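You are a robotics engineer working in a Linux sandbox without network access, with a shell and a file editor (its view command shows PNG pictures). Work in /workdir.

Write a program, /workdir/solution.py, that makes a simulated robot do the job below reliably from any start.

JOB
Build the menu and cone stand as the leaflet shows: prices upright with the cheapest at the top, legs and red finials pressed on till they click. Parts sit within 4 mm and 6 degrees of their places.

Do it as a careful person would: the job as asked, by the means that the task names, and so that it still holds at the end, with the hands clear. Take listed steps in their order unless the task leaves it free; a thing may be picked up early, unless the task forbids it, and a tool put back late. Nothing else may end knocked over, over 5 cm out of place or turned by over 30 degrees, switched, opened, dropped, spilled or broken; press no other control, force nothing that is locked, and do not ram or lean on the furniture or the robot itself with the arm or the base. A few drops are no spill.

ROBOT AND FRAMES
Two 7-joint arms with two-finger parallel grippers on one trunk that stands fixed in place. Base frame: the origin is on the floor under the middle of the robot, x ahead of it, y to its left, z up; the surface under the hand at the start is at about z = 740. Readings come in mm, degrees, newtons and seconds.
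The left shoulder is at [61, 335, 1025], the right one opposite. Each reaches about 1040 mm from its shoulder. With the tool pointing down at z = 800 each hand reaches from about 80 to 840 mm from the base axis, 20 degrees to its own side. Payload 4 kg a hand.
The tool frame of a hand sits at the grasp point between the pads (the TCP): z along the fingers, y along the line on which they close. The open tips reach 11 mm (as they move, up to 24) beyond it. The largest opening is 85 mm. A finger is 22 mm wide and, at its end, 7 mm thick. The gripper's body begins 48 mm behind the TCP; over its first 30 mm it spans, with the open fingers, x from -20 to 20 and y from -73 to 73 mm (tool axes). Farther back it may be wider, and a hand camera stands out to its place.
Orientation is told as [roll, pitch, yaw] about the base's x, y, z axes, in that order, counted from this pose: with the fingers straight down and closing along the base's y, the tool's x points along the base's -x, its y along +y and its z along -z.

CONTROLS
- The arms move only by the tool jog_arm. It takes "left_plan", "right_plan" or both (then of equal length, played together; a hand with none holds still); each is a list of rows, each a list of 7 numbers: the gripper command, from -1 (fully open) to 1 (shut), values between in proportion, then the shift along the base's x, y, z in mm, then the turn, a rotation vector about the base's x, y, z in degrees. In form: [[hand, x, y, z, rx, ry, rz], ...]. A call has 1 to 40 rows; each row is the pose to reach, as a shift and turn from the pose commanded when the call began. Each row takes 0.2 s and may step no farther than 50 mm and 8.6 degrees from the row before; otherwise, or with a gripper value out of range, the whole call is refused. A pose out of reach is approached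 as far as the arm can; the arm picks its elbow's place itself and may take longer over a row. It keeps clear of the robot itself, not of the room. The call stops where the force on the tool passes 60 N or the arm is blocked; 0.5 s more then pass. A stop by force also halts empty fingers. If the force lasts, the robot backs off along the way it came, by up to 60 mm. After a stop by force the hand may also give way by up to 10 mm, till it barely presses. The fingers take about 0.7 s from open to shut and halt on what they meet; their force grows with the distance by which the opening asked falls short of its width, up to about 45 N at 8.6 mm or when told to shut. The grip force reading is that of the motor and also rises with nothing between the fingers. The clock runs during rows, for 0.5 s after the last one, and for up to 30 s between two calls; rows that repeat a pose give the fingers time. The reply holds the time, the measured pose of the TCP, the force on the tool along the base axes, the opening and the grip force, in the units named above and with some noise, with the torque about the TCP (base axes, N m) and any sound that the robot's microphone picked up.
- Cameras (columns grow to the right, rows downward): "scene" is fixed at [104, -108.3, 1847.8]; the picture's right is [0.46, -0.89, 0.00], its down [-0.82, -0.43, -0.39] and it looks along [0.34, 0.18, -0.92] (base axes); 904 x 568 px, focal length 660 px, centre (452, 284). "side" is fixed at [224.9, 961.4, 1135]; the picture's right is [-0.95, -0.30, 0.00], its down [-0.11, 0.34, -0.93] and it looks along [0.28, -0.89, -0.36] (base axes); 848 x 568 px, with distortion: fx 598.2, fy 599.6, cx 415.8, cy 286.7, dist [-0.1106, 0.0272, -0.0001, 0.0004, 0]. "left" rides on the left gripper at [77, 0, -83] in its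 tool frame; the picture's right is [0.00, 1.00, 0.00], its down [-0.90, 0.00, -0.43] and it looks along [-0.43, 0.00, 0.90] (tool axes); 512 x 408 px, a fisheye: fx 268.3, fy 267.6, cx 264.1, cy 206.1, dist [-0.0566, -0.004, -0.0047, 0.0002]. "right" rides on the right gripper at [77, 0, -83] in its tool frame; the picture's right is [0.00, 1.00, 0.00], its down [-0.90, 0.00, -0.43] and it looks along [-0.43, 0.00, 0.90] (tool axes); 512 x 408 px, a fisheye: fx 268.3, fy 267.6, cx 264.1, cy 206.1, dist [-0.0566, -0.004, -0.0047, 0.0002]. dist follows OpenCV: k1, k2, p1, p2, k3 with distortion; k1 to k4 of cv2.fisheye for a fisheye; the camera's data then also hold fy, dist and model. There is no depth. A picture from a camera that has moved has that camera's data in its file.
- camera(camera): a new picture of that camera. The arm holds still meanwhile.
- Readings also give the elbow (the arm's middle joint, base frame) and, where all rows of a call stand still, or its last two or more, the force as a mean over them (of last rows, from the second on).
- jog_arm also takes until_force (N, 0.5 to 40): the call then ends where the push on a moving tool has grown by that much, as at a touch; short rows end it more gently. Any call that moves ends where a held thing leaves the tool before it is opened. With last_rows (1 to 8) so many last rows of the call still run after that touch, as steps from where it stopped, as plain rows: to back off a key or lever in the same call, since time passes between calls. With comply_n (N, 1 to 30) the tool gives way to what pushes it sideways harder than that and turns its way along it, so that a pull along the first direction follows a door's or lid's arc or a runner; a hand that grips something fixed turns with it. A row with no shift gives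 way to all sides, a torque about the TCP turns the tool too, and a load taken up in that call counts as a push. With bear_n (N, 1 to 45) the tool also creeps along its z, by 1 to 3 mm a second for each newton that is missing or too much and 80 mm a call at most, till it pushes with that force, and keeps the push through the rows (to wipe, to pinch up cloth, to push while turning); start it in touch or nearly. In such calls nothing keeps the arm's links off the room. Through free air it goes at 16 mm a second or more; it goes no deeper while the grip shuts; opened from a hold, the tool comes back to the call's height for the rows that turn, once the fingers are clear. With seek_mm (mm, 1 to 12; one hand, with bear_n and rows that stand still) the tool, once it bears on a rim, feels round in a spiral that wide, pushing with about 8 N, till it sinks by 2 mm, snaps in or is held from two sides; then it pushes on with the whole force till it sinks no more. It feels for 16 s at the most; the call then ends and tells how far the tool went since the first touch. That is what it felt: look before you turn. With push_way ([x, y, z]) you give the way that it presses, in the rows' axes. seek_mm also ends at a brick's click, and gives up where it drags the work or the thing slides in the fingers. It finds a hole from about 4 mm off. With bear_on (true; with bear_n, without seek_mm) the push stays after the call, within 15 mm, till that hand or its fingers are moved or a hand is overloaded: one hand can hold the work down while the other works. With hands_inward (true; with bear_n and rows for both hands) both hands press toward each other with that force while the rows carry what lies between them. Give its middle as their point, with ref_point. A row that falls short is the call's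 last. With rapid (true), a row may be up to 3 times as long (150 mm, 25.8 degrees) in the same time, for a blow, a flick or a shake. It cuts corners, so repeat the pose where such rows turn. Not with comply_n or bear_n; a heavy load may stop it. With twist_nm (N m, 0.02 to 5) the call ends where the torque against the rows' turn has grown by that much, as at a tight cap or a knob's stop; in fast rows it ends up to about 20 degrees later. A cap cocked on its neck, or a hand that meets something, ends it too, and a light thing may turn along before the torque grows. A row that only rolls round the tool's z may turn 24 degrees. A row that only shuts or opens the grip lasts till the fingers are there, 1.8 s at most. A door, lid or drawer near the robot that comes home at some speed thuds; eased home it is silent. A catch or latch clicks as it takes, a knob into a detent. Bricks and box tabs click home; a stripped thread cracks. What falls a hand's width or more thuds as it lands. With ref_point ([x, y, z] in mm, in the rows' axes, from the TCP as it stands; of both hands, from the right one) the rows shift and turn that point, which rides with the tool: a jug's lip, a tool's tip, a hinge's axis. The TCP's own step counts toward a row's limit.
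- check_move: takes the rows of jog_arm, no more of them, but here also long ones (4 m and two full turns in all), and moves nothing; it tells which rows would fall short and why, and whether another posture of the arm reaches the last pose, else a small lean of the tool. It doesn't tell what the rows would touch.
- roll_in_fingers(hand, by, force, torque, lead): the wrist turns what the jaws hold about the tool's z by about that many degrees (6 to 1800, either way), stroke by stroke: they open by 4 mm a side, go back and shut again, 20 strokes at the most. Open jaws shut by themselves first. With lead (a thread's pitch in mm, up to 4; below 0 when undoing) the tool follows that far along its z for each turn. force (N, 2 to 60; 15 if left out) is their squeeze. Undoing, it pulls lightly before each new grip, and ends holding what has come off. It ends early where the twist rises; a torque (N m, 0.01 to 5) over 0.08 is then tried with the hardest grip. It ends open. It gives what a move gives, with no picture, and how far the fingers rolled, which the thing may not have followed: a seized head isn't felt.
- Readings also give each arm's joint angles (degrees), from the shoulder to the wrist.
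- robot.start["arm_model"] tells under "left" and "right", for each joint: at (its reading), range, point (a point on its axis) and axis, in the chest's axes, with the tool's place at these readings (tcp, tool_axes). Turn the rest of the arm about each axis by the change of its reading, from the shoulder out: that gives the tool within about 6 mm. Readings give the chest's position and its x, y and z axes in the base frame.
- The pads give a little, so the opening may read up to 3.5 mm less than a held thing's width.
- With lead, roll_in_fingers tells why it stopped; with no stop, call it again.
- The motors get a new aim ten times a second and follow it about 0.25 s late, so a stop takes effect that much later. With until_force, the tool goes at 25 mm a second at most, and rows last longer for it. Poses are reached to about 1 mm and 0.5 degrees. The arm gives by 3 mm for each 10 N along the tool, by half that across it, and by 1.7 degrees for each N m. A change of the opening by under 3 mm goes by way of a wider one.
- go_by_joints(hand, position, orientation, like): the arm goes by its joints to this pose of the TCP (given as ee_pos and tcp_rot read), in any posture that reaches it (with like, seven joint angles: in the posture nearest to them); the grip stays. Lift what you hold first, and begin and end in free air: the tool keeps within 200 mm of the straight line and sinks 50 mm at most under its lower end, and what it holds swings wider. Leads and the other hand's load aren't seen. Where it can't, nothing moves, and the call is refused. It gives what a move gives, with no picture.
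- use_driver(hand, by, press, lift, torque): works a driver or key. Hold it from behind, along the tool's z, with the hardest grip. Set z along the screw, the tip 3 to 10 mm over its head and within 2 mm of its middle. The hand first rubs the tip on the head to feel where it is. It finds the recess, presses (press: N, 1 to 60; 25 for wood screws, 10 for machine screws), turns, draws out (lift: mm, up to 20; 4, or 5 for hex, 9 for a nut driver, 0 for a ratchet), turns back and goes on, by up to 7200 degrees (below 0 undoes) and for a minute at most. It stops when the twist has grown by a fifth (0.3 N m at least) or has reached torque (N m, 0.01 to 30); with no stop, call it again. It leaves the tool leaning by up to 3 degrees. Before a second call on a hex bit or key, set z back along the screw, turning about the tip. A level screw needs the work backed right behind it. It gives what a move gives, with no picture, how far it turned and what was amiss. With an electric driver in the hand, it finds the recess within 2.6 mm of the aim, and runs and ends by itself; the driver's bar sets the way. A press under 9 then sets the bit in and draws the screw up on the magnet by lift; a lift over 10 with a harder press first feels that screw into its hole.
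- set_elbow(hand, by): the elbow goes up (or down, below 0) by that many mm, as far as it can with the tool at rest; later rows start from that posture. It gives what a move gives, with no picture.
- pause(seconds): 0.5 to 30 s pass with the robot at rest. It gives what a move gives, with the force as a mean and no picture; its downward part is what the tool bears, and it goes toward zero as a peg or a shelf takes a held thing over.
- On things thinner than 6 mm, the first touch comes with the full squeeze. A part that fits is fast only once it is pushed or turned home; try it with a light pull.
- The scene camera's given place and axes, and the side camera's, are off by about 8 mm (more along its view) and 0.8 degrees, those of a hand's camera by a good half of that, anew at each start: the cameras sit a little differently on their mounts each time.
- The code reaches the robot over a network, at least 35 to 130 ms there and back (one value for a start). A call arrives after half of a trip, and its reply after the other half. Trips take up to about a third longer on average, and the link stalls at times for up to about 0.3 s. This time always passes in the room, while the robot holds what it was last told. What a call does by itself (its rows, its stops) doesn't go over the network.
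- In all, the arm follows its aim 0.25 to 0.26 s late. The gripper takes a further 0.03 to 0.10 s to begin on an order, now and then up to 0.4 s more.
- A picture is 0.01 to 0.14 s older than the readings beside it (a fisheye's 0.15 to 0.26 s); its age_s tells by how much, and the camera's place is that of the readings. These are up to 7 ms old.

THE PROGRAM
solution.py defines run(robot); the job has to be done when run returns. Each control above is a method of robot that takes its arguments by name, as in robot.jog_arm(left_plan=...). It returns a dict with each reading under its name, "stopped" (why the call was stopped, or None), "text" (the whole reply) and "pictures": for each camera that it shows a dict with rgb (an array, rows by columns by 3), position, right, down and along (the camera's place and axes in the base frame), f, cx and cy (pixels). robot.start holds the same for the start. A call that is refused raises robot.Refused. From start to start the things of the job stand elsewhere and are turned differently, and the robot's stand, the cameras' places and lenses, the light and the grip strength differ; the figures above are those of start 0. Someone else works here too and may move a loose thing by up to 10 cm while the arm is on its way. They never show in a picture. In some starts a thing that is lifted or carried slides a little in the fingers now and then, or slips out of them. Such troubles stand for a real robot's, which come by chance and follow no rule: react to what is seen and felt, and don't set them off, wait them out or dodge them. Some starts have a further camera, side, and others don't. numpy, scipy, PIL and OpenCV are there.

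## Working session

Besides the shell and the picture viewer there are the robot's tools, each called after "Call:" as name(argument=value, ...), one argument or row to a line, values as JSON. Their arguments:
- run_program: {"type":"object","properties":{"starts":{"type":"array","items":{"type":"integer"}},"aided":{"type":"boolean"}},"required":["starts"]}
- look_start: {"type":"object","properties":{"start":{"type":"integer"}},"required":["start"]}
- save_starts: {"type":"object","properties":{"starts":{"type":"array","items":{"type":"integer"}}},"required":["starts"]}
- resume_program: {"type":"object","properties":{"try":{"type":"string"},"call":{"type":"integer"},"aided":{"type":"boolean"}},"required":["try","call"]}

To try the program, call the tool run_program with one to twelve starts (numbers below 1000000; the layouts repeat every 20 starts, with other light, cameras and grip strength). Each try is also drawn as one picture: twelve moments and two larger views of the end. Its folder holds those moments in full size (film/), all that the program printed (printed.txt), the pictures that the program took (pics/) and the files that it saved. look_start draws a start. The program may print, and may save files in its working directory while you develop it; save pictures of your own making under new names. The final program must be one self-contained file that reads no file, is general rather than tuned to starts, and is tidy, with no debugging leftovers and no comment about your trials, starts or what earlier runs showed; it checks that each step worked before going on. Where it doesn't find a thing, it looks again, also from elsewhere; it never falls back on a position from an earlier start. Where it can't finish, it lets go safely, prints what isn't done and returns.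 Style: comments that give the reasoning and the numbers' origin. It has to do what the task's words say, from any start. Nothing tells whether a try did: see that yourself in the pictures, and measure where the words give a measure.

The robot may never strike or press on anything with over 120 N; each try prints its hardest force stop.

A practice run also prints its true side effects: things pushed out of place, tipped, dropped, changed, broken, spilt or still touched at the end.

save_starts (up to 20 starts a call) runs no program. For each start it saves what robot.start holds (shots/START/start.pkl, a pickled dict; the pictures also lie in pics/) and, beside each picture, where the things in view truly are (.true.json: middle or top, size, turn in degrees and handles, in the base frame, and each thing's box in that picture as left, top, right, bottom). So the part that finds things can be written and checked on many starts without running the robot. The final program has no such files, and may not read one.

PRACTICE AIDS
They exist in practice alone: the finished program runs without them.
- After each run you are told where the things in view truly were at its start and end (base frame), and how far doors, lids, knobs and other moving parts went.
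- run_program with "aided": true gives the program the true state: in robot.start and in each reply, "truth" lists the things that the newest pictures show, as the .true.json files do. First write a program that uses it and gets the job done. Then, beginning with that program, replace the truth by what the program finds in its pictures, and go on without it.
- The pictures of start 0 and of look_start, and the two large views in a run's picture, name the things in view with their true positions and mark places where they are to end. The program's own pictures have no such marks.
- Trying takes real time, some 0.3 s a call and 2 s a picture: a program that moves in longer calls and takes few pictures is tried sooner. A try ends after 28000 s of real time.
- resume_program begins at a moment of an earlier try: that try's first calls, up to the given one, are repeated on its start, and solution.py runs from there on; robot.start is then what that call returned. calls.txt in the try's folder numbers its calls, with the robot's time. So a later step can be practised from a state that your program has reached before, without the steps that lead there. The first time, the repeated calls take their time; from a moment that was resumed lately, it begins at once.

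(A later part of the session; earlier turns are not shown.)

Call:
run_program(
  starts=[21,22,23,24,25,27,28,30,31,33,36,39],
  aided=true,
)

```text
start 21: the program ran to its end; ended at 1010 s after 636 calls; force stops 0; side effects: none; picture: runs/009_start21/film.png
truly, at the start (base frame, mm): menu stand foot middle [641.0, -187.0, 763.0], turned -91.0 degrees; grooved post middle [625.0, -480.0, 755.0], turned 90.0 degrees; grooved post middle [547.0, -527.0, 755.0], turned 90.0 degrees; white price slat middle [512.0, 193.0, 751.0], turned -97.0 degrees; yellow price slat middle [697.0, 205.0, 751.0], turned -85.0 degrees; orange price slat middle [436.0, 209.0, 751.0], turned -94.0 degrees; purple price slat middle [577.0, 272.0, 751.0], turned -86.0 degrees; brown price slat middle [370.0, 211.0, 751.0], turned 83.0 degrees; pink price slat middle [640.0, 188.0, 751.0], turned -88.0 degrees; top rail middle [513.0, 10.0, 768.0], turned -5.0 degrees; steel drip trough middle [487.0, -475.0, 748.0], turned -90.0 degrees; cone rail middle [787.0, -498.0, 747.0], turned 155.0 degrees; card cone middle [449.0, -75.0, 755.0], turned -90.0 degrees; card cone middle [449.0, -167.0, 755.0], turned -90.0 degrees; card cone middle [449.0, -259.0, 755.0], turned -90.0 degrees; red finial middle [426.0, -520.0, 752.0], turned -129.0 degrees
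truly, at the end (base frame, mm): menu stand foot middle [641.0, -187.0, 763.0], turned -91.0 degrees; grooved post middle [695.0, -83.0, 864.0], turned -91.0 degrees; grooved post middle [691.0, -293.0, 864.0], turned 89.0 degrees; white price slat middle [692.0, -187.0, 937.0], turned -91.0 degrees; yellow price slat middle [693.0, -187.0, 915.0], turned -91.0 degrees; orange price slat middle [693.0, -187.0, 893.0], turned -91.0 degrees; purple price slat middle [693.0, -187.0, 871.0], turned -91.0 degrees; brown price slat middle [693.0, -188.0, 849.0], turned 89.0 degrees; pink price slat middle [693.0, -189.0, 827.0], turned -91.0 degrees; top rail middle [693.0, -187.0, 978.0], turned 89.0 degrees; steel drip trough middle [487.0, -474.0, 748.0], turned -90.0 degrees; cone rail middle [599.0, -187.0, 832.0], turned -91.0 degrees; card cone middle [598.0, -187.0, 828.0], turned -16.0 degrees; card cone middle [597.0, -255.0, 828.0], turned -31.0 degrees; card cone middle [599.0, -118.0, 828.0], turned -166.0 degrees; red finial middle [691.0, -293.0, 979.0], turned 42.0 degrees
[344] SETBACK the right arm was held up: None
[371] SETBACK the right arm was held up: None
[400] SETBACK the right arm was held up: None
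[427] SETBACK the right arm was held up: None
[502] SETBACK the trough has slipped out of the fingers
[517] SETBACK no hand can bring the trough to its place
[517] SETBACK no hand can bring the trough to its place
[517] SETBACK no hand can bring the trough to its place

start 22: the program ran to its end; ended at 1263 s after 802 calls; force stops 0; side effects: none; picture: runs/009_start22/film.png
truly, at the start (base frame, mm): menu stand foot middle [645.0, -74.0, 763.0], turned 87.0 degrees; grooved post middle [620.0, -404.0, 755.0], turned 92.0 degrees; grooved post middle [559.0, -392.0, 755.0], turned 85.0 degrees; white price slat middle [513.0, 256.0, 751.0], turned -90.0 degrees; yellow price slat middle [672.0, 292.0, 751.0], turned -87.0 degrees; orange price slat middle [439.0, 317.0, 751.0], turned 99.0 degrees; purple price slat middle [553.0, 298.0, 751.0], turned -95.0 degrees; brown price slat middle [483.0, 260.0, 751.0], turned -91.0 degrees; pink price slat middle [621.0, 266.0, 751.0], turned -88.0 degrees; top rail middle [559.0, 115.0, 768.0], turned -4.0 degrees; steel drip trough middle [473.0, -392.0, 748.0], turned -89.0 degrees; cone rail middle [786.0, -435.0, 747.0], turned 154.0 degrees; card cone middle [448.0, 25.0, 755.0], turned -90.0 degrees; card cone middle [448.0, -67.0, 755.0], turned -90.0 degrees; card cone middle [448.0, -159.0, 755.0], turned -90.0 degrees; red finial middle [409.0, -331.0, 752.0], turned 60.0 degrees
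truly, at the end (base frame, mm): menu stand foot middle [645.0, -74.0, 763.0], turned 87.0 degrees; grooved post middle [600.0, 34.0, 864.0], turned -93.0 degrees; grooved post middle [587.0, -175.0, 864.0], turned 87.0 degrees; white price slat middle [594.0, -72.0, 937.0], turned -93.0 degrees; yellow price slat middle [594.0, -72.0, 915.0], turned -93.0 degrees; orange price slat middle [594.0, -72.0, 893.0], turned 87.0 degrees; purple price slat middle [594.0, -72.0, 871.0], turned -94.0 degrees; brown price slat middle [594.0, -71.0, 849.0], turned -93.0 degrees; pink price slat middle [594.0, -71.0, 827.0], turned -93.0 degrees; top rail middle [592.0, -70.0, 978.0], turned 87.0 degrees; steel drip trough middle [687.0, -77.0, 778.0], turned 87.0 degrees; cone rail middle [687.0, -76.0, 832.0], turned -93.0 degrees; card cone middle [687.0, -77.0, 832.0], turned -18.0 degrees; card cone middle [684.0, -142.0, 832.0], turned 12.0 degrees; card cone middle [691.0, -8.0, 831.0], turned -164.0 degrees; red finial middle [587.0, -175.0, 979.0], turned -62.0 degrees
[384] SETBACK the right arm was held up: None
[411] SETBACK the left arm was held up: None
[438] SETBACK the left arm was held up: None
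[466] SETBACK the left arm was held up: None
[475] SETBACK the leg is not where it was
[497] SETBACK the leg is not where it was
[549] SETBACK the leg is not where it was
[597] SETBACK the left arm was held up: None
[688] SETBACK the cone is not where it was

start 23: the program ran to its end; ended at 1387 s after 864 calls; force stops 0; side effects: none; picture: runs/009_start23/film.png
truly, at the start (base frame, mm): menu stand foot middle [513.0, -9.0, 763.0], turned -93.0 degrees; grooved post middle [579.0, -370.0, 755.0], turned 108.0 degrees; grooved post middle [469.0, -301.0, 755.0], turned 102.0 degrees; white price slat middle [439.0, 362.0, 751.0], turned -83.0 degrees; yellow price slat middle [601.0, 314.0, 751.0], turned -91.0 degrees; orange price slat middle [297.0, 405.0, 751.0], turned 88.0 degrees; purple price slat middle [491.0, 313.0, 751.0], turned 90.0 degrees; brown price slat middle [336.0, 325.0, 751.0], turned -89.0 degrees; pink price slat middle [559.0, 346.0, 751.0], turned -90.0 degrees; top rail middle [468.0, 168.0, 768.0], turned -2.0 degrees; steel drip trough middle [380.0, -338.0, 748.0], turned -96.0 degrees; cone rail middle [759.0, -177.0, 747.0], turned -95.0 degrees; card cone middle [348.0, 75.0, 755.0], turned -90.0 degrees; card cone middle [348.0, -17.0, 755.0], turned -90.0 degrees; card cone middle [348.0, -109.0, 755.0], turned -90.0 degrees; red finial middle [288.0, -340.0, 752.0], turned -64.0 degrees
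truly, at the end (base frame, mm): menu stand foot middle [512.0, -9.0, 763.0], turned -93.0 degrees; grooved post middle [568.0, 94.0, 864.0], turned -93.0 degrees; grooved post middle [558.0, -116.0, 864.0], turned 87.0 degrees; white price slat middle [564.0, -12.0, 937.0], turned 87.0 degrees; yellow price slat middle [564.0, -12.0, 915.0], turned -93.0 degrees; orange price slat middle [563.0, -12.0, 893.0], turned 87.0 degrees; purple price slat middle [563.0, -12.0, 871.0], turned 87.0 degrees; brown price slat middle [563.0, -10.0, 849.0], turned -93.0 degrees; pink price slat middle [564.0, -10.0, 827.0], turned 87.0 degrees; top rail middle [563.0, -10.0, 978.0], turned 87.0 degrees; steel drip trough middle [468.0, -9.0, 778.0], turned 88.0 degrees; cone rail middle [469.0, -7.0, 832.0], turned -93.0 degrees; card cone middle [470.0, -7.0, 832.0], turned -81.0 degrees; card cone middle [467.0, -76.0, 832.0], turned 12.0 degrees; card cone middle [473.0, 62.0, 831.0], turned 179.0 degrees; red finial middle [558.0, -116.0, 979.0], turned -44.0 degrees
[361] SETBACK the left arm was held up: None
[398] SETBACK the finial is not where it was
[438] SETBACK the right arm was held up: None
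[464] SETBACK the right arm was held up: None
[471] SETBACK the leg is not where it was
[492] SETBACK the leg is not where it was
[618] SETBACK the trough does not go in
[780] SETBACK the cone is not where it was
[799] SETBACK the cone is not where it was
[820] SETBACK the cone is not where it was

start 24: the program ran to its end; ended at 1382 s after 819 calls; force stops 0; side effects: none; picture: runs/009_start24/film.png
truly, at the start (base frame, mm): menu stand foot middle [544.0, -66.0, 763.0], turned -81.0 degrees; grooved post middle [607.0, -386.0, 755.0], turned 110.0 degrees; grooved post middle [464.0, -359.0, 755.0], turned 80.0 degrees; white price slat middle [621.0, 283.0, 751.0], turned 85.0 degrees; yellow price slat middle [560.0, 253.0, 751.0], turned -92.0 degrees; orange price slat middle [324.0, 262.0, 751.0], turned -81.0 degrees; purple price slat middle [486.0, 265.0, 751.0], turned -90.0 degrees; brown price slat middle [423.0, 334.0, 751.0], turned 89.0 degrees; pink price slat middle [527.0, 277.0, 751.0], turned -89.0 degrees; top rail middle [409.0, 123.0, 768.0], turned -4.0 degrees; steel drip trough middle [377.0, -349.0, 748.0], turned -92.0 degrees; cone rail middle [802.0, -375.0, 747.0], turned -63.0 degrees; card cone middle [348.0, 25.0, 755.0], turned -90.0 degrees; card cone middle [349.0, -67.0, 755.0], turned -90.0 degrees; card cone middle [349.0, -159.0, 755.0], turned -90.0 degrees; red finial middle [296.0, -443.0, 752.0], turned 5.0 degrees
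truly, at the end (base frame, mm): menu stand foot middle [544.0, -66.0, 763.0], turned -81.0 degrees; grooved post middle [612.0, -165.0, 864.0], turned -81.0 degrees; grooved post middle [578.0, 49.0, 864.0], turned -81.0 degrees; white price slat middle [594.0, -48.0, 939.0], turned 100.0 degrees; yellow price slat middle [601.0, -56.0, 919.0], turned -85.0 degrees; orange price slat middle [594.0, -50.0, 891.0], turned -81.0 degrees; purple price slat middle [597.0, -58.0, 871.0], turned -81.0 degrees; brown price slat middle [595.0, -59.0, 847.0], turned -80.0 degrees; pink price slat middle [596.0, -59.0, 823.0], turned 99.0 degrees; top rail middle [643.0, -280.0, 768.0], turned -128.0 degrees; steel drip trough middle [503.0, -74.0, 778.0], turned -81.0 degrees; cone rail middle [502.0, -73.0, 832.0], turned 99.0 degrees; card cone middle [490.0, -6.0, 831.0], turned -167.0 degrees; card cone middle [514.0, -140.0, 831.0], turned 12.0 degrees; card cone middle [502.0, -73.0, 831.0], turned -20.0 degrees; red finial middle [578.0, 52.0, 979.0], turned -52.0 degrees
[93] SETBACK the post is not where it was
[324] SETBACK the top rail is not where it was
[349] SETBACK the top rail is not where it was
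[422] SETBACK the top rail does not go in
[432] SETBACK the top rail is not where it was
[459] SETBACK the right arm was held up: None
[495] SETBACK the right arm was held up: None
[531] SETBACK the right arm was held up: None
[556] SETBACK the right arm was held up: None
[566] SETBACK the leg is not where it was
[591] SETBACK the leg is not where it was

start 25: the program ran to its end; ended at 1064 s after 707 calls; force stops 0; side effects: none; picture: runs/009_start25/film.png
truly, at the start (base frame, mm): menu stand foot middle [562.0, -102.0, 763.0], turned -87.0 degrees; grooved post middle [526.0, -424.0, 755.0], turned 96.0 degrees; grooved post middle [462.0, -380.0, 755.0], turned 90.0 degrees; white price slat middle [412.0, 259.0, 751.0], turned -94.0 degrees; yellow price slat middle [630.0, 282.0, 751.0], turned -105.0 degrees; orange price slat middle [323.0, 297.0, 751.0], turned -94.0 degrees; purple price slat middle [472.0, 300.0, 751.0], turned 97.0 degrees; brown price slat middle [374.0, 323.0, 751.0], turned 92.0 degrees; pink price slat middle [542.0, 300.0, 751.0], turned -78.0 degrees; top rail middle [436.0, 116.0, 768.0], turned -4.0 degrees; steel drip trough middle [396.0, -380.0, 748.0], turned -95.0 degrees; cone rail middle [670.0, -447.0, 747.0], turned 82.0 degrees; card cone middle [348.0, 25.0, 755.0], turned -90.0 degrees; card cone middle [349.0, -67.0, 755.0], turned -90.0 degrees; card cone middle [349.0, -159.0, 755.0], turned -90.0 degrees; red finial middle [325.0, -418.0, 752.0], turned -162.0 degrees
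truly, at the end (base frame, mm): menu stand foot middle [562.0, -102.0, 763.0], turned -87.0 degrees; grooved post middle [610.0, 6.0, 864.0], turned -88.0 degrees; grooved post middle [619.0, -204.0, 864.0], turned 93.0 degrees; white price slat middle [614.0, -100.0, 937.0], turned -87.0 degrees; yellow price slat middle [614.0, -98.0, 915.0], turned -87.0 degrees; orange price slat middle [614.0, -99.0, 893.0], turned -88.0 degrees; purple price slat middle [614.0, -100.0, 871.0], turned 93.0 degrees; brown price slat middle [614.0, -99.0, 849.0], turned 93.0 degrees; pink price slat middle [615.0, -99.0, 827.0], turned -87.0 degrees; top rail middle [615.0, -100.0, 978.0], turned -88.0 degrees; steel drip trough middle [520.0, -105.0, 778.0], turned 93.0 degrees; cone rail middle [520.0, -104.0, 832.0], turned -87.0 degrees; card cone middle [523.0, -172.0, 832.0], turned 18.0 degrees; card cone middle [517.0, -36.0, 831.0], turned -132.0 degrees; card cone middle [520.0, -104.0, 831.0], turned -170.0 degrees; red finial middle [325.0, -418.0, 752.0], turned -162.0 degrees
[356] SETBACK the right arm was held up: None
[384] SETBACK the right arm was held up: None
[413] SETBACK the right arm was held up: None
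[441] SETBACK the right arm was held up: None
[479] SETBACK the leg is not where it was
[504] SETBACK the leg is not where it was

start 27: the program ran to its end; ended at 1493 s after 917 calls; force stops 0; side effects: none; picture: runs/009_start27/film.png
truly, at the start (base frame, mm): menu stand foot middle [544.0, -154.0, 763.0], turned 5.0 degrees; grooved post middle [494.0, -427.0, 755.0], turned 91.0 degrees; grooved post middle [435.0, -425.0, 755.0], turned 94.0 degrees; white price slat middle [329.0, 244.0, 751.0], turned -82.0 degrees; yellow price slat middle [494.0, 307.0, 751.0], turned -72.0 degrees; orange price slat middle [277.0, 261.0, 751.0], turned -84.0 degrees; purple price slat middle [377.0, 292.0, 751.0], turned -87.0 degrees; brown price slat middle [226.0, 245.0, 751.0], turned 97.0 degrees; pink price slat middle [600.0, 254.0, 751.0], turned 87.0 degrees; top rail middle [507.0, 62.0, 768.0], turned 31.0 degrees; steel drip trough middle [344.0, -322.0, 748.0], turned -100.0 degrees; cone rail middle [654.0, -405.0, 747.0], turned -149.0 degrees; card cone middle [298.0, 25.0, 755.0], turned -90.0 degrees; card cone middle [299.0, -67.0, 755.0], turned -90.0 degrees; card cone middle [299.0, -159.0, 755.0], turned -90.0 degrees; red finial middle [270.0, -370.0, 752.0], turned 127.0 degrees
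truly, at the end (base frame, mm): menu stand foot middle [544.0, -154.0, 763.0], turned 5.0 degrees; grooved post middle [644.0, -92.0, 864.0], turned -175.0 degrees; grooved post middle [435.0, -111.0, 864.0], turned 5.0 degrees; white price slat middle [539.0, -102.0, 937.0], turned -175.0 degrees; yellow price slat middle [539.0, -102.0, 915.0], turned 5.0 degrees; orange price slat middle [540.0, -102.0, 893.0], turned -175.0 degrees; purple price slat middle [540.0, -101.0, 871.0], turned -175.0 degrees; brown price slat middle [541.0, -102.0, 849.0], turned 5.0 degrees; pink price slat middle [539.0, -102.0, 827.0], turned -175.0 degrees; top rail middle [541.0, -101.0, 978.0], turned -175.0 degrees; steel drip trough middle [548.0, -195.0, 778.0], turned 5.0 degrees; cone rail middle [548.0, -196.0, 832.0], turned -175.0 degrees; card cone middle [547.0, -195.0, 832.0], turned 50.0 degrees; card cone middle [479.0, -201.0, 832.0], turned -35.0 degrees; card cone middle [616.0, -189.0, 831.0], turned -69.0 degrees; red finial middle [435.0, -111.0, 979.0], turned 45.0 degrees
[398] SETBACK the left arm was held up: None
[456] SETBACK the right arm was held up: None
[483] SETBACK the right arm was held up: None
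[510] SETBACK the right arm was held up: None
[619] SETBACK the leg is not where it was
[812] SETBACK the cone has slipped out of the fingers

start 28: the program ran to its end; ended at 1324 s after 860 calls; force stops 0; side effects: none; picture: runs/009_start28/film.png
truly, at the start (base frame, mm): menu stand foot middle [717.0, -23.0, 763.0], turned -14.0 degrees; grooved post middle [641.0, -318.0, 755.0], turned 89.0 degrees; grooved post middle [572.0, -279.0, 755.0], turned 93.0 degrees; white price slat middle [536.0, 388.0, 751.0], turned -82.0 degrees; yellow price slat middle [785.0, 292.0, 751.0], turned 88.0 degrees; orange price slat middle [420.0, 353.0, 751.0], turned -106.0 degrees; purple price slat middle [579.0, 360.0, 751.0], turned -89.0 degrees; brown price slat middle [481.0, 367.0, 751.0], turned -94.0 degrees; pink price slat middle [649.0, 354.0, 751.0], turned -86.0 degrees; top rail middle [608.0, 200.0, 768.0], turned -1.0 degrees; steel drip trough middle [464.0, -218.0, 748.0], turned 101.0 degrees; cone rail middle [795.0, -285.0, 747.0], turned -122.0 degrees; card cone middle [448.0, 125.0, 755.0], turned -90.0 degrees; card cone middle [448.0, 33.0, 755.0], turned -90.0 degrees; card cone middle [448.0, -59.0, 755.0], turned -90.0 degrees; red finial middle [391.0, -282.0, 752.0], turned -44.0 degrees
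truly, at the end (base frame, mm): menu stand foot middle [717.0, -23.0, 763.0], turned -14.0 degrees; grooved post middle [627.0, 52.0, 864.0], turned -14.0 degrees; grooved post middle [831.0, 2.0, 864.0], turned 167.0 degrees; white price slat middle [525.0, 386.0, 746.0], turned -82.0 degrees; yellow price slat middle [729.0, 27.0, 893.0], turned 166.0 degrees; orange price slat middle [729.0, 28.0, 871.0], turned -14.0 degrees; purple price slat middle [730.0, 27.0, 849.0], turned 166.0 degrees; brown price slat middle [730.0, 27.0, 827.0], turned 166.0 degrees; pink price slat middle [664.0, 369.0, 746.0], turned -84.0 degrees; top rail middle [730.0, 28.0, 978.0], turned -14.0 degrees; steel drip trough middle [707.0, -65.0, 778.0], turned -14.0 degrees; cone rail middle [707.0, -64.0, 832.0], turned 166.0 degrees; card cone middle [706.0, -64.0, 832.0], turned -72.0 degrees; card cone middle [641.0, -48.0, 831.0], turned -84.0 degrees; card cone middle [775.0, -80.0, 832.0], turned -88.0 degrees; red finial middle [627.0, 52.0, 980.0], turned 26.0 degrees
[161] SETBACK the pink slat has slipped out of the fingers
[174] SETBACK no hand can bring the pink slat to its place
[174] SETBACK no hand can bring the pink slat to its place
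[174] SETBACK no hand can bring the pink slat to its place
[306] SETBACK the white slat has slipped out of the fingers
[320] SETBACK no hand can bring the white slat to its place
[320] SETBACK no hand can bring the white slat to its place
[320] SETBACK no hand can bring the white slat to its place
[407] SETBACK the right arm was held up: None
[438] SETBACK the left arm was held up: None
[468] SETBACK the left arm was held up: None
[499] SETBACK the left arm was held up: None
[508] SETBACK the leg is not where it was
[584] SETBACK the right arm was held up: None
[591] SETBACK the leg is not where it was
[656] SETBACK no hand can bring the leg to its place
[810] SETBACK the cone is not where it was

start 30: the program ran to its end; ended at 1074 s after 658 calls; force stops 0; side effects: none; picture: runs/009_start30/film.png
truly, at the start (base frame, mm): menu stand foot middle [511.0, -15.0, 763.0], turned -92.0 degrees; grooved post middle [516.0, -323.0, 755.0], turned 88.0 degrees; grooved post middle [455.0, -347.0, 755.0], turned 89.0 degrees; white price slat middle [426.0, 322.0, 751.0], turned 101.0 degrees; yellow price slat middle [635.0, 310.0, 751.0], turned -75.0 degrees; orange price slat middle [377.0, 433.0, 751.0], turned -90.0 degrees; purple price slat middle [335.0, 339.0, 751.0], turned -87.0 degrees; brown price slat middle [402.0, 197.0, 751.0], turned 178.0 degrees; pink price slat middle [564.0, 252.0, 751.0], turned -87.0 degrees; top rail middle [652.0, -69.0, 768.0], turned -103.0 degrees; steel drip trough middle [390.0, -321.0, 748.0], turned -85.0 degrees; cone rail middle [632.0, -362.0, 747.0], turned -107.0 degrees; card cone middle [348.0, 75.0, 755.0], turned -90.0 degrees; card cone middle [348.0, -17.0, 755.0], turned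 -90.0 degrees; card cone middle [349.0, -109.0, 755.0], turned -90.0 degrees; red finial middle [289.0, -356.0, 752.0], turned 80.0 degrees
truly, at the end (base frame, mm): menu stand foot middle [511.0, -15.0, 763.0], turned -92.0 degrees; grooved post middle [566.0, 89.0, 864.0], turned -92.0 degrees; grooved post middle [559.0, -121.0, 864.0], turned 88.0 degrees; white price slat middle [563.0, -17.0, 937.0], turned -92.0 degrees; yellow price slat middle [563.0, -17.0, 915.0], turned -92.0 degrees; orange price slat middle [562.0, -17.0, 893.0], turned 88.0 degrees; purple price slat middle [563.0, -17.0, 871.0], turned -92.0 degrees; brown price slat middle [563.0, -15.0, 849.0], turned 89.0 degrees; pink price slat middle [563.0, -16.0, 827.0], turned -91.0 degrees; top rail middle [562.0, -15.0, 978.0], turned -92.0 degrees; steel drip trough middle [469.0, -14.0, 778.0], turned -92.0 degrees; cone rail middle [469.0, -14.0, 814.0], turned 88.0 degrees; card cone middle [472.0, -15.0, 831.0], turned -91.0 degrees; card cone middle [348.0, -17.0, 755.0], turned -90.0 degrees; card cone middle [346.0, -88.0, 755.0], turned -107.0 degrees; red finial middle [566.0, 89.0, 979.0], turned 54.0 degrees
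[398] SETBACK the left arm was held up: None
[429] SETBACK the right arm was held up: None
[456] SETBACK the right arm was held up: None
[485] SETBACK the right arm was held up: None
[534] SETBACK the leg has slipped out of the fingers
[548] SETBACK no hand can bring the leg to its place
[548] SETBACK no hand can bring the leg to its place
[548] SETBACK no hand can bring the leg to its place
[641] SETBACK the cone is not where it was
[656] SETBACK no hand can bring the cone to its place
[656] SETBACK no hand can bring the cone to its place
[656] SETBACK no hand can bring the cone to its place

start 31: the program ran to its end; ended at 1237 s after 777 calls; force stops 0; side effects: none; picture: runs/009_start31/film.png
truly, at the start (base frame, mm): menu stand foot middle [520.0, -75.0, 763.0], turned -90.0 degrees; grooved post middle [525.0, -365.0, 755.0], turned 89.0 degrees; grooved post middle [458.0, -370.0, 755.0], turned 85.0 degrees; white price slat middle [471.0, 315.0, 751.0], turned -77.0 degrees; yellow price slat middle [579.0, 305.0, 751.0], turned -87.0 degrees; orange price slat middle [329.0, 247.0, 751.0], turned -88.0 degrees; purple price slat middle [267.0, 232.0, 751.0], turned 88.0 degrees; brown price slat middle [397.0, 341.0, 751.0], turned -95.0 degrees; pink price slat middle [638.0, 271.0, 751.0], turned -101.0 degrees; top rail middle [418.0, 115.0, 768.0], turned -1.0 degrees; steel drip trough middle [387.0, -375.0, 748.0], turned -90.0 degrees; cone rail middle [720.0, -345.0, 747.0], turned 48.0 degrees; card cone middle [348.0, 25.0, 755.0], turned -90.0 degrees; card cone middle [349.0, -67.0, 755.0], turned -90.0 degrees; card cone middle [349.0, -159.0, 755.0], turned -90.0 degrees; red finial middle [305.0, -423.0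, 752.0], turned -163.0 degrees
truly, at the end (base frame, mm): menu stand foot middle [521.0, -75.0, 763.0], turned -90.0 degrees; grooved post middle [572.0, 30.0, 864.0], turned -90.0 degrees; grooved post middle [574.0, -180.0, 864.0], turned 90.0 degrees; white price slat middle [573.0, -74.0, 937.0], turned -90.0 degrees; yellow price slat middle [573.0, -74.0, 915.0], turned -89.0 degrees; orange price slat middle [573.0, -74.0, 893.0], turned -89.0 degrees; purple price slat middle [573.0, -74.0, 871.0], turned 91.0 degrees; brown price slat middle [573.0, -74.0, 849.0], turned -90.0 degrees; pink price slat middle [573.0, -77.0, 827.0], turned -90.0 degrees; top rail middle [573.0, -75.0, 978.0], turned -90.0 degrees; steel drip trough middle [479.0, -77.0, 778.0], turned -90.0 degrees; cone rail middle [478.0, -75.0, 832.0], turned 90.0 degrees; card cone middle [479.0, -75.0, 832.0], turned -144.0 degrees; card cone middle [479.0, -144.0, 831.0], turned 31.0 degrees; card cone middle [477.0, -7.0, 832.0], turned 179.0 degrees; red finial middle [572.0, 30.0, 978.0], turned 136.0 degrees
[389] SETBACK the right arm was held up: None
[419] SETBACK the left arm was held up: None
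[451] SETBACK the left arm was held up: None
[479] SETBACK the right arm was held up: None
[486] SETBACK the leg is not where it was
[529] SETBACK the left arm was held up: None

start 33: the program ran to its end; ended at 1657 s after 921 calls; force stops 4, the hardest at 84 N; side effects: none; picture: runs/009_start33/film.png
truly, at the start (base frame, mm): menu stand foot middle [634.0, -170.0, 763.0], turned -92.0 degrees; grooved post middle [639.0, -475.0, 755.0], turned 96.0 degrees; grooved post middle [551.0, -499.0, 755.0], turned 90.0 degrees; white price slat middle [525.0, 156.0, 751.0], turned -92.0 degrees; yellow price slat middle [726.0, 222.0, 751.0], turned -97.0 degrees; orange price slat middle [479.0, 294.0, 751.0], turned -85.0 degrees; purple price slat middle [574.0, 298.0, 751.0], turned 93.0 degrees; brown price slat middle [413.0, 257.0, 751.0], turned -93.0 degrees; pink price slat middle [640.0, 181.0, 751.0], turned 71.0 degrees; top rail middle [559.0, 18.0, 768.0], turned 0.0 degrees; steel drip trough middle [487.0, -475.0, 748.0], turned -90.0 degrees; cone rail middle [864.0, -399.0, 747.0], turned -138.0 degrees; card cone middle [449.0, -75.0, 755.0], turned -90.0 degrees; card cone middle [449.0, -167.0, 755.0], turned -90.0 degrees; card cone middle [449.0, -259.0, 755.0], turned -90.0 degrees; red finial middle [396.0, -450.0, 752.0], turned -83.0 degrees
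truly, at the end (base frame, mm): menu stand foot middle [632.0, -176.0, 763.0], turned -91.0 degrees; grooved post middle [683.0, -282.0, 864.0], turned 89.0 degrees; grooved post middle [689.0, 76.0, 755.0], turned 64.0 degrees; white price slat middle [506.0, -126.0, 746.0], turned -97.0 degrees; yellow price slat middle [561.0, -127.0, 780.0], turned -126.0 degrees; orange price slat middle [641.0, -156.0, 780.0], turned -97.0 degrees; purple price slat middle [664.0, -150.0, 780.0], turned 83.0 degrees; brown price slat middle [686.0, -152.0, 780.0], turned 83.0 degrees; pink price slat middle [711.0, -113.0, 785.0], turned 82.0 degrees; top rail middle [531.0, 7.0, 755.0], turned 5.0 degrees; steel drip trough middle [644.0, 37.0, 778.0], turned 4.0 degrees; cone rail middle [590.0, -176.0, 790.0], turned -91.0 degrees; card cone middle [590.0, -176.0, 827.0], turned 101.0 degrees; card cone middle [596.0, -112.0, 827.0], turned -165.0 degrees; card cone middle [589.0, -241.0, 827.0], turned -1.0 degrees; red finial middle [683.0, -282.0, 979.0], turned 92.0 degrees
[202] SETBACK the brown slat does not go in
[264] SETBACK the brown slat does not go in
[428] SETBACK the top rail is not where it was
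[451] SETBACK the top rail is not where it was
[475] SETBACK the top rail is not where it was
[498] SETBACK the top rail is not where it was
[526] SETBACK the right arm was held up: None
[557] SETBACK the right arm was held up: None
[586] SETBACK the right arm was held up: None
[588] SETBACK the right arm was held up: stopped in row 19 (right hand): the force on the tool passed its limit at 83 N (the readings are from after the stop); the commanded pose is now the measured one
[590] SETBACK the right arm was held up: stopped in row 13 (right hand): the force on the tool passed its limit at 84 N (the readings are from after the stop); the commanded pose is now the measured one
[592] SETBACK the finial has slipped out of the fingers
[643] SETBACK the leg does not go in
[653] SETBACK the leg is not where it was
[715] SETBACK the trough does not go in
[725] SETBACK the trough is not where it was
[741] SETBACK no hand can bring the trough to its place
[741] SETBACK no hand can bring the trough to its place
[776] SETBACK the cone is not where it was
[852] SETBACK the cone is not where it was

start 36: the program ran to its end; ended at 1235 s after 769 calls; force stops 0; side effects: ms post0 on the floor; picture: runs/009_start36/film.png
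truly, at the start (base frame, mm): menu stand foot middle [672.0, -118.0, 763.0], turned -83.0 degrees; grooved post middle [750.0, -446.0, 755.0], turned 92.0 degrees; grooved post middle [644.0, -461.0, 755.0], turned 113.0 degrees; white price slat middle [573.0, 197.0, 751.0], turned -91.0 degrees; yellow price slat middle [760.0, 320.0, 751.0], turned -105.0 degrees; orange price slat middle [470.0, 258.0, 751.0], turned -106.0 degrees; purple price slat middle [629.0, 186.0, 751.0], turned 103.0 degrees; brown price slat middle [533.0, 233.0, 751.0], turned -88.0 degrees; pink price slat middle [677.0, 210.0, 751.0], turned -90.0 degrees; top rail middle [650.0, 60.0, 768.0], turned 0.0 degrees; steel drip trough middle [509.0, -404.0, 748.0], turned -91.0 degrees; cone rail middle [836.0, -407.0, 747.0], turned -93.0 degrees; card cone middle [498.0, -25.0, 755.0], turned -90.0 degrees; card cone middle [498.0, -117.0, 755.0], turned -90.0 degrees; card cone middle [498.0, -209.0, 755.0], turned -90.0 degrees; red finial middle [439.0, -528.0, 752.0], turned -130.0 degrees
truly, at the end (base frame, mm): menu stand foot middle [673.0, -118.0, 763.0], turned -83.0 degrees; grooved post middle [226.0, 244.0, 15.0], turned 61.0 degrees; grooved post middle [711.0, -7.0, 864.0], turned -83.0 degrees; white price slat middle [634.0, 4.0, 780.0], turned 147.0 degrees; yellow price slat middle [822.0, -182.0, 746.0], turned 69.0 degrees; orange price slat middle [793.0, -127.0, 768.0], turned -120.0 degrees; purple price slat middle [683.0, -117.0, 789.0], turned 115.0 degrees; brown price slat middle [705.0, -171.0, 780.0], turned -107.0 degrees; pink price slat middle [580.0, -207.0, 780.0], turned -131.0 degrees; top rail middle [672.0, 49.0, 768.0], turned 2.0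 degrees; steel drip trough middle [669.0, 99.0, 748.0], turned -172.0 degrees; cone rail middle [642.0, -119.0, 797.0], turned -80.0 degrees; card cone middle [623.0, -55.0, 827.0], turned -169.0 degrees; card cone middle [626.0, -121.0, 818.0], turned -54.0 degrees; card cone middle [665.0, -188.0, 822.0], turned -21.0 degrees; red finial middle [485.0, 188.0, 752.0], turned -15.0 degrees
[337] SETBACK the top rail is not where it was
[359] SETBACK the top rail is not where it was
[382] SETBACK the top rail is not where it was
[405] SETBACK the top rail is not where it was
[436] SETBACK the right arm was held up: None
[479] SETBACK the right arm was held up: None
[484] SETBACK the right arm was held up: None
[484] SETBACK the right arm finds no way
[484] SETBACK the right arm finds no way
[490] SETBACK the right arm finds no way
[492] SETBACK the right arm was held up: None
[498] SETBACK the right arm finds no way
[498] SETBACK the right arm finds no way
[498] SETBACK the right arm finds no way
[565] SETBACK the trough does not go in
[570] SETBACK the right arm was held up: None
[572] SETBACK the right arm was held up: None
[648] SETBACK the fingers met something over the cone
[721] SETBACK the cone is not where it was

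start 39: the program ran to its end; ended at 1293 s after 866 calls; force stops 0; side effects: none; picture: runs/009_start39/film.png
truly, at the start (base frame, mm): menu stand foot middle [686.0, -174.0, 763.0], turned -167.0 degrees; grooved post middle [642.0, -454.0, 755.0], turned 94.0 degrees; grooved post middle [531.0, -419.0, 755.0], turned 80.0 degrees; white price slat middle [462.0, 226.0, 751.0], turned -81.0 degrees; yellow price slat middle [673.0, 222.0, 751.0], turned -103.0 degrees; orange price slat middle [341.0, 236.0, 751.0], turned 81.0 degrees; purple price slat middle [524.0, 212.0, 751.0], turned -89.0 degrees; brown price slat middle [402.0, 191.0, 751.0], turned 82.0 degrees; pink price slat middle [579.0, 253.0, 751.0], turned -88.0 degrees; top rail middle [567.0, 70.0, 768.0], turned 3.0 degrees; steel drip trough middle [442.0, -381.0, 748.0], turned -89.0 degrees; cone rail middle [809.0, -424.0, 747.0], turned 29.0 degrees; card cone middle [398.0, -25.0, 755.0], turned -90.0 degrees; card cone middle [399.0, -117.0, 755.0], turned -90.0 degrees; card cone middle [399.0, -209.0, 755.0], turned -90.0 degrees; red finial middle [453.0, -519.0, 752.0], turned 47.0 degrees
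truly, at the end (base frame, mm): menu stand foot middle [686.0, -173.0, 763.0], turned -167.0 degrees; grooved post middle [800.0, -200.0, 864.0], turned -168.0 degrees; grooved post middle [595.0, -247.0, 864.0], turned 14.0 degrees; white price slat middle [697.0, -223.0, 937.0], turned -167.0 degrees; yellow price slat middle [697.0, -223.0, 915.0], turned -167.0 degrees; orange price slat middle [696.0, -224.0, 893.0], turned 13.0 degrees; purple price slat middle [698.0, -223.0, 871.0], turned -167.0 degrees; brown price slat middle [696.0, -223.0, 849.0], turned 13.0 degrees; pink price slat middle [696.0, -223.0, 827.0], turned -167.0 degrees; top rail middle [696.0, -223.0, 978.0], turned 13.0 degrees; steel drip trough middle [676.0, -133.0, 778.0], turned 13.0 degrees; cone rail middle [676.0, -132.0, 832.0], turned 13.0 degrees; card cone middle [676.0, -133.0, 831.0], turned -176.0 degrees; card cone middle [611.0, -147.0, 831.0], turned -93.0 degrees; card cone middle [743.0, -118.0, 831.0], turned -77.0 degrees; red finial middle [595.0, -247.0, 979.0], turned -161.0 degrees
[299] SETBACK the white slat has slipped out of the fingers
[301] SETBACK the right arm was held up: stopped in row 1 (right hand): the held thing left the tool; the commanded pose is now the measured one
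[402] SETBACK the right arm was held up: None
[460] SETBACK the right arm was held up: None
[490] SETBACK the right arm was held up: None
[497] SETBACK the finial is not where it was
[556] SETBACK the right arm was held up: None
[560] SETBACK the leg is not where it was
[623] SETBACK no hand can bring the leg to its place
[688] SETBACK no hand can bring the leg to its place
```

```bash
cd /workdir; ls; wc -l src/*; ls runs | tail -20; cat dev/build.sh
```

```text
__pycache__
dev
pics
runs
shots
solution.py
src
start0
  162 src/10_geometry.py
  204 src/20_shapes.py
  263 src/30_vision.py
  207 src/40_search.py
  122 src/50_kinematics.py
  257 src/60_arm.py
  160 src/70_grasps.py
  169 src/80_bench.py
  260 src/90_job.py
 1804 total
007_start16
007_start2
007_start3
007_start4
007_start6
007_start9
008_start0
008_start3
009_start21
009_start22
009_start23
009_start24
009_start25
009_start27
009_start28
009_start30
009_start31
009_start33
009_start36
009_start39
#!/bin/bash
# build.sh [extra files] : concatenates src + extras into solution.py
cd /workdir; cat src/[0-9]*.py "$@" > solution.py; python3 -m py_compile solution.py && wc -l solution.py
```

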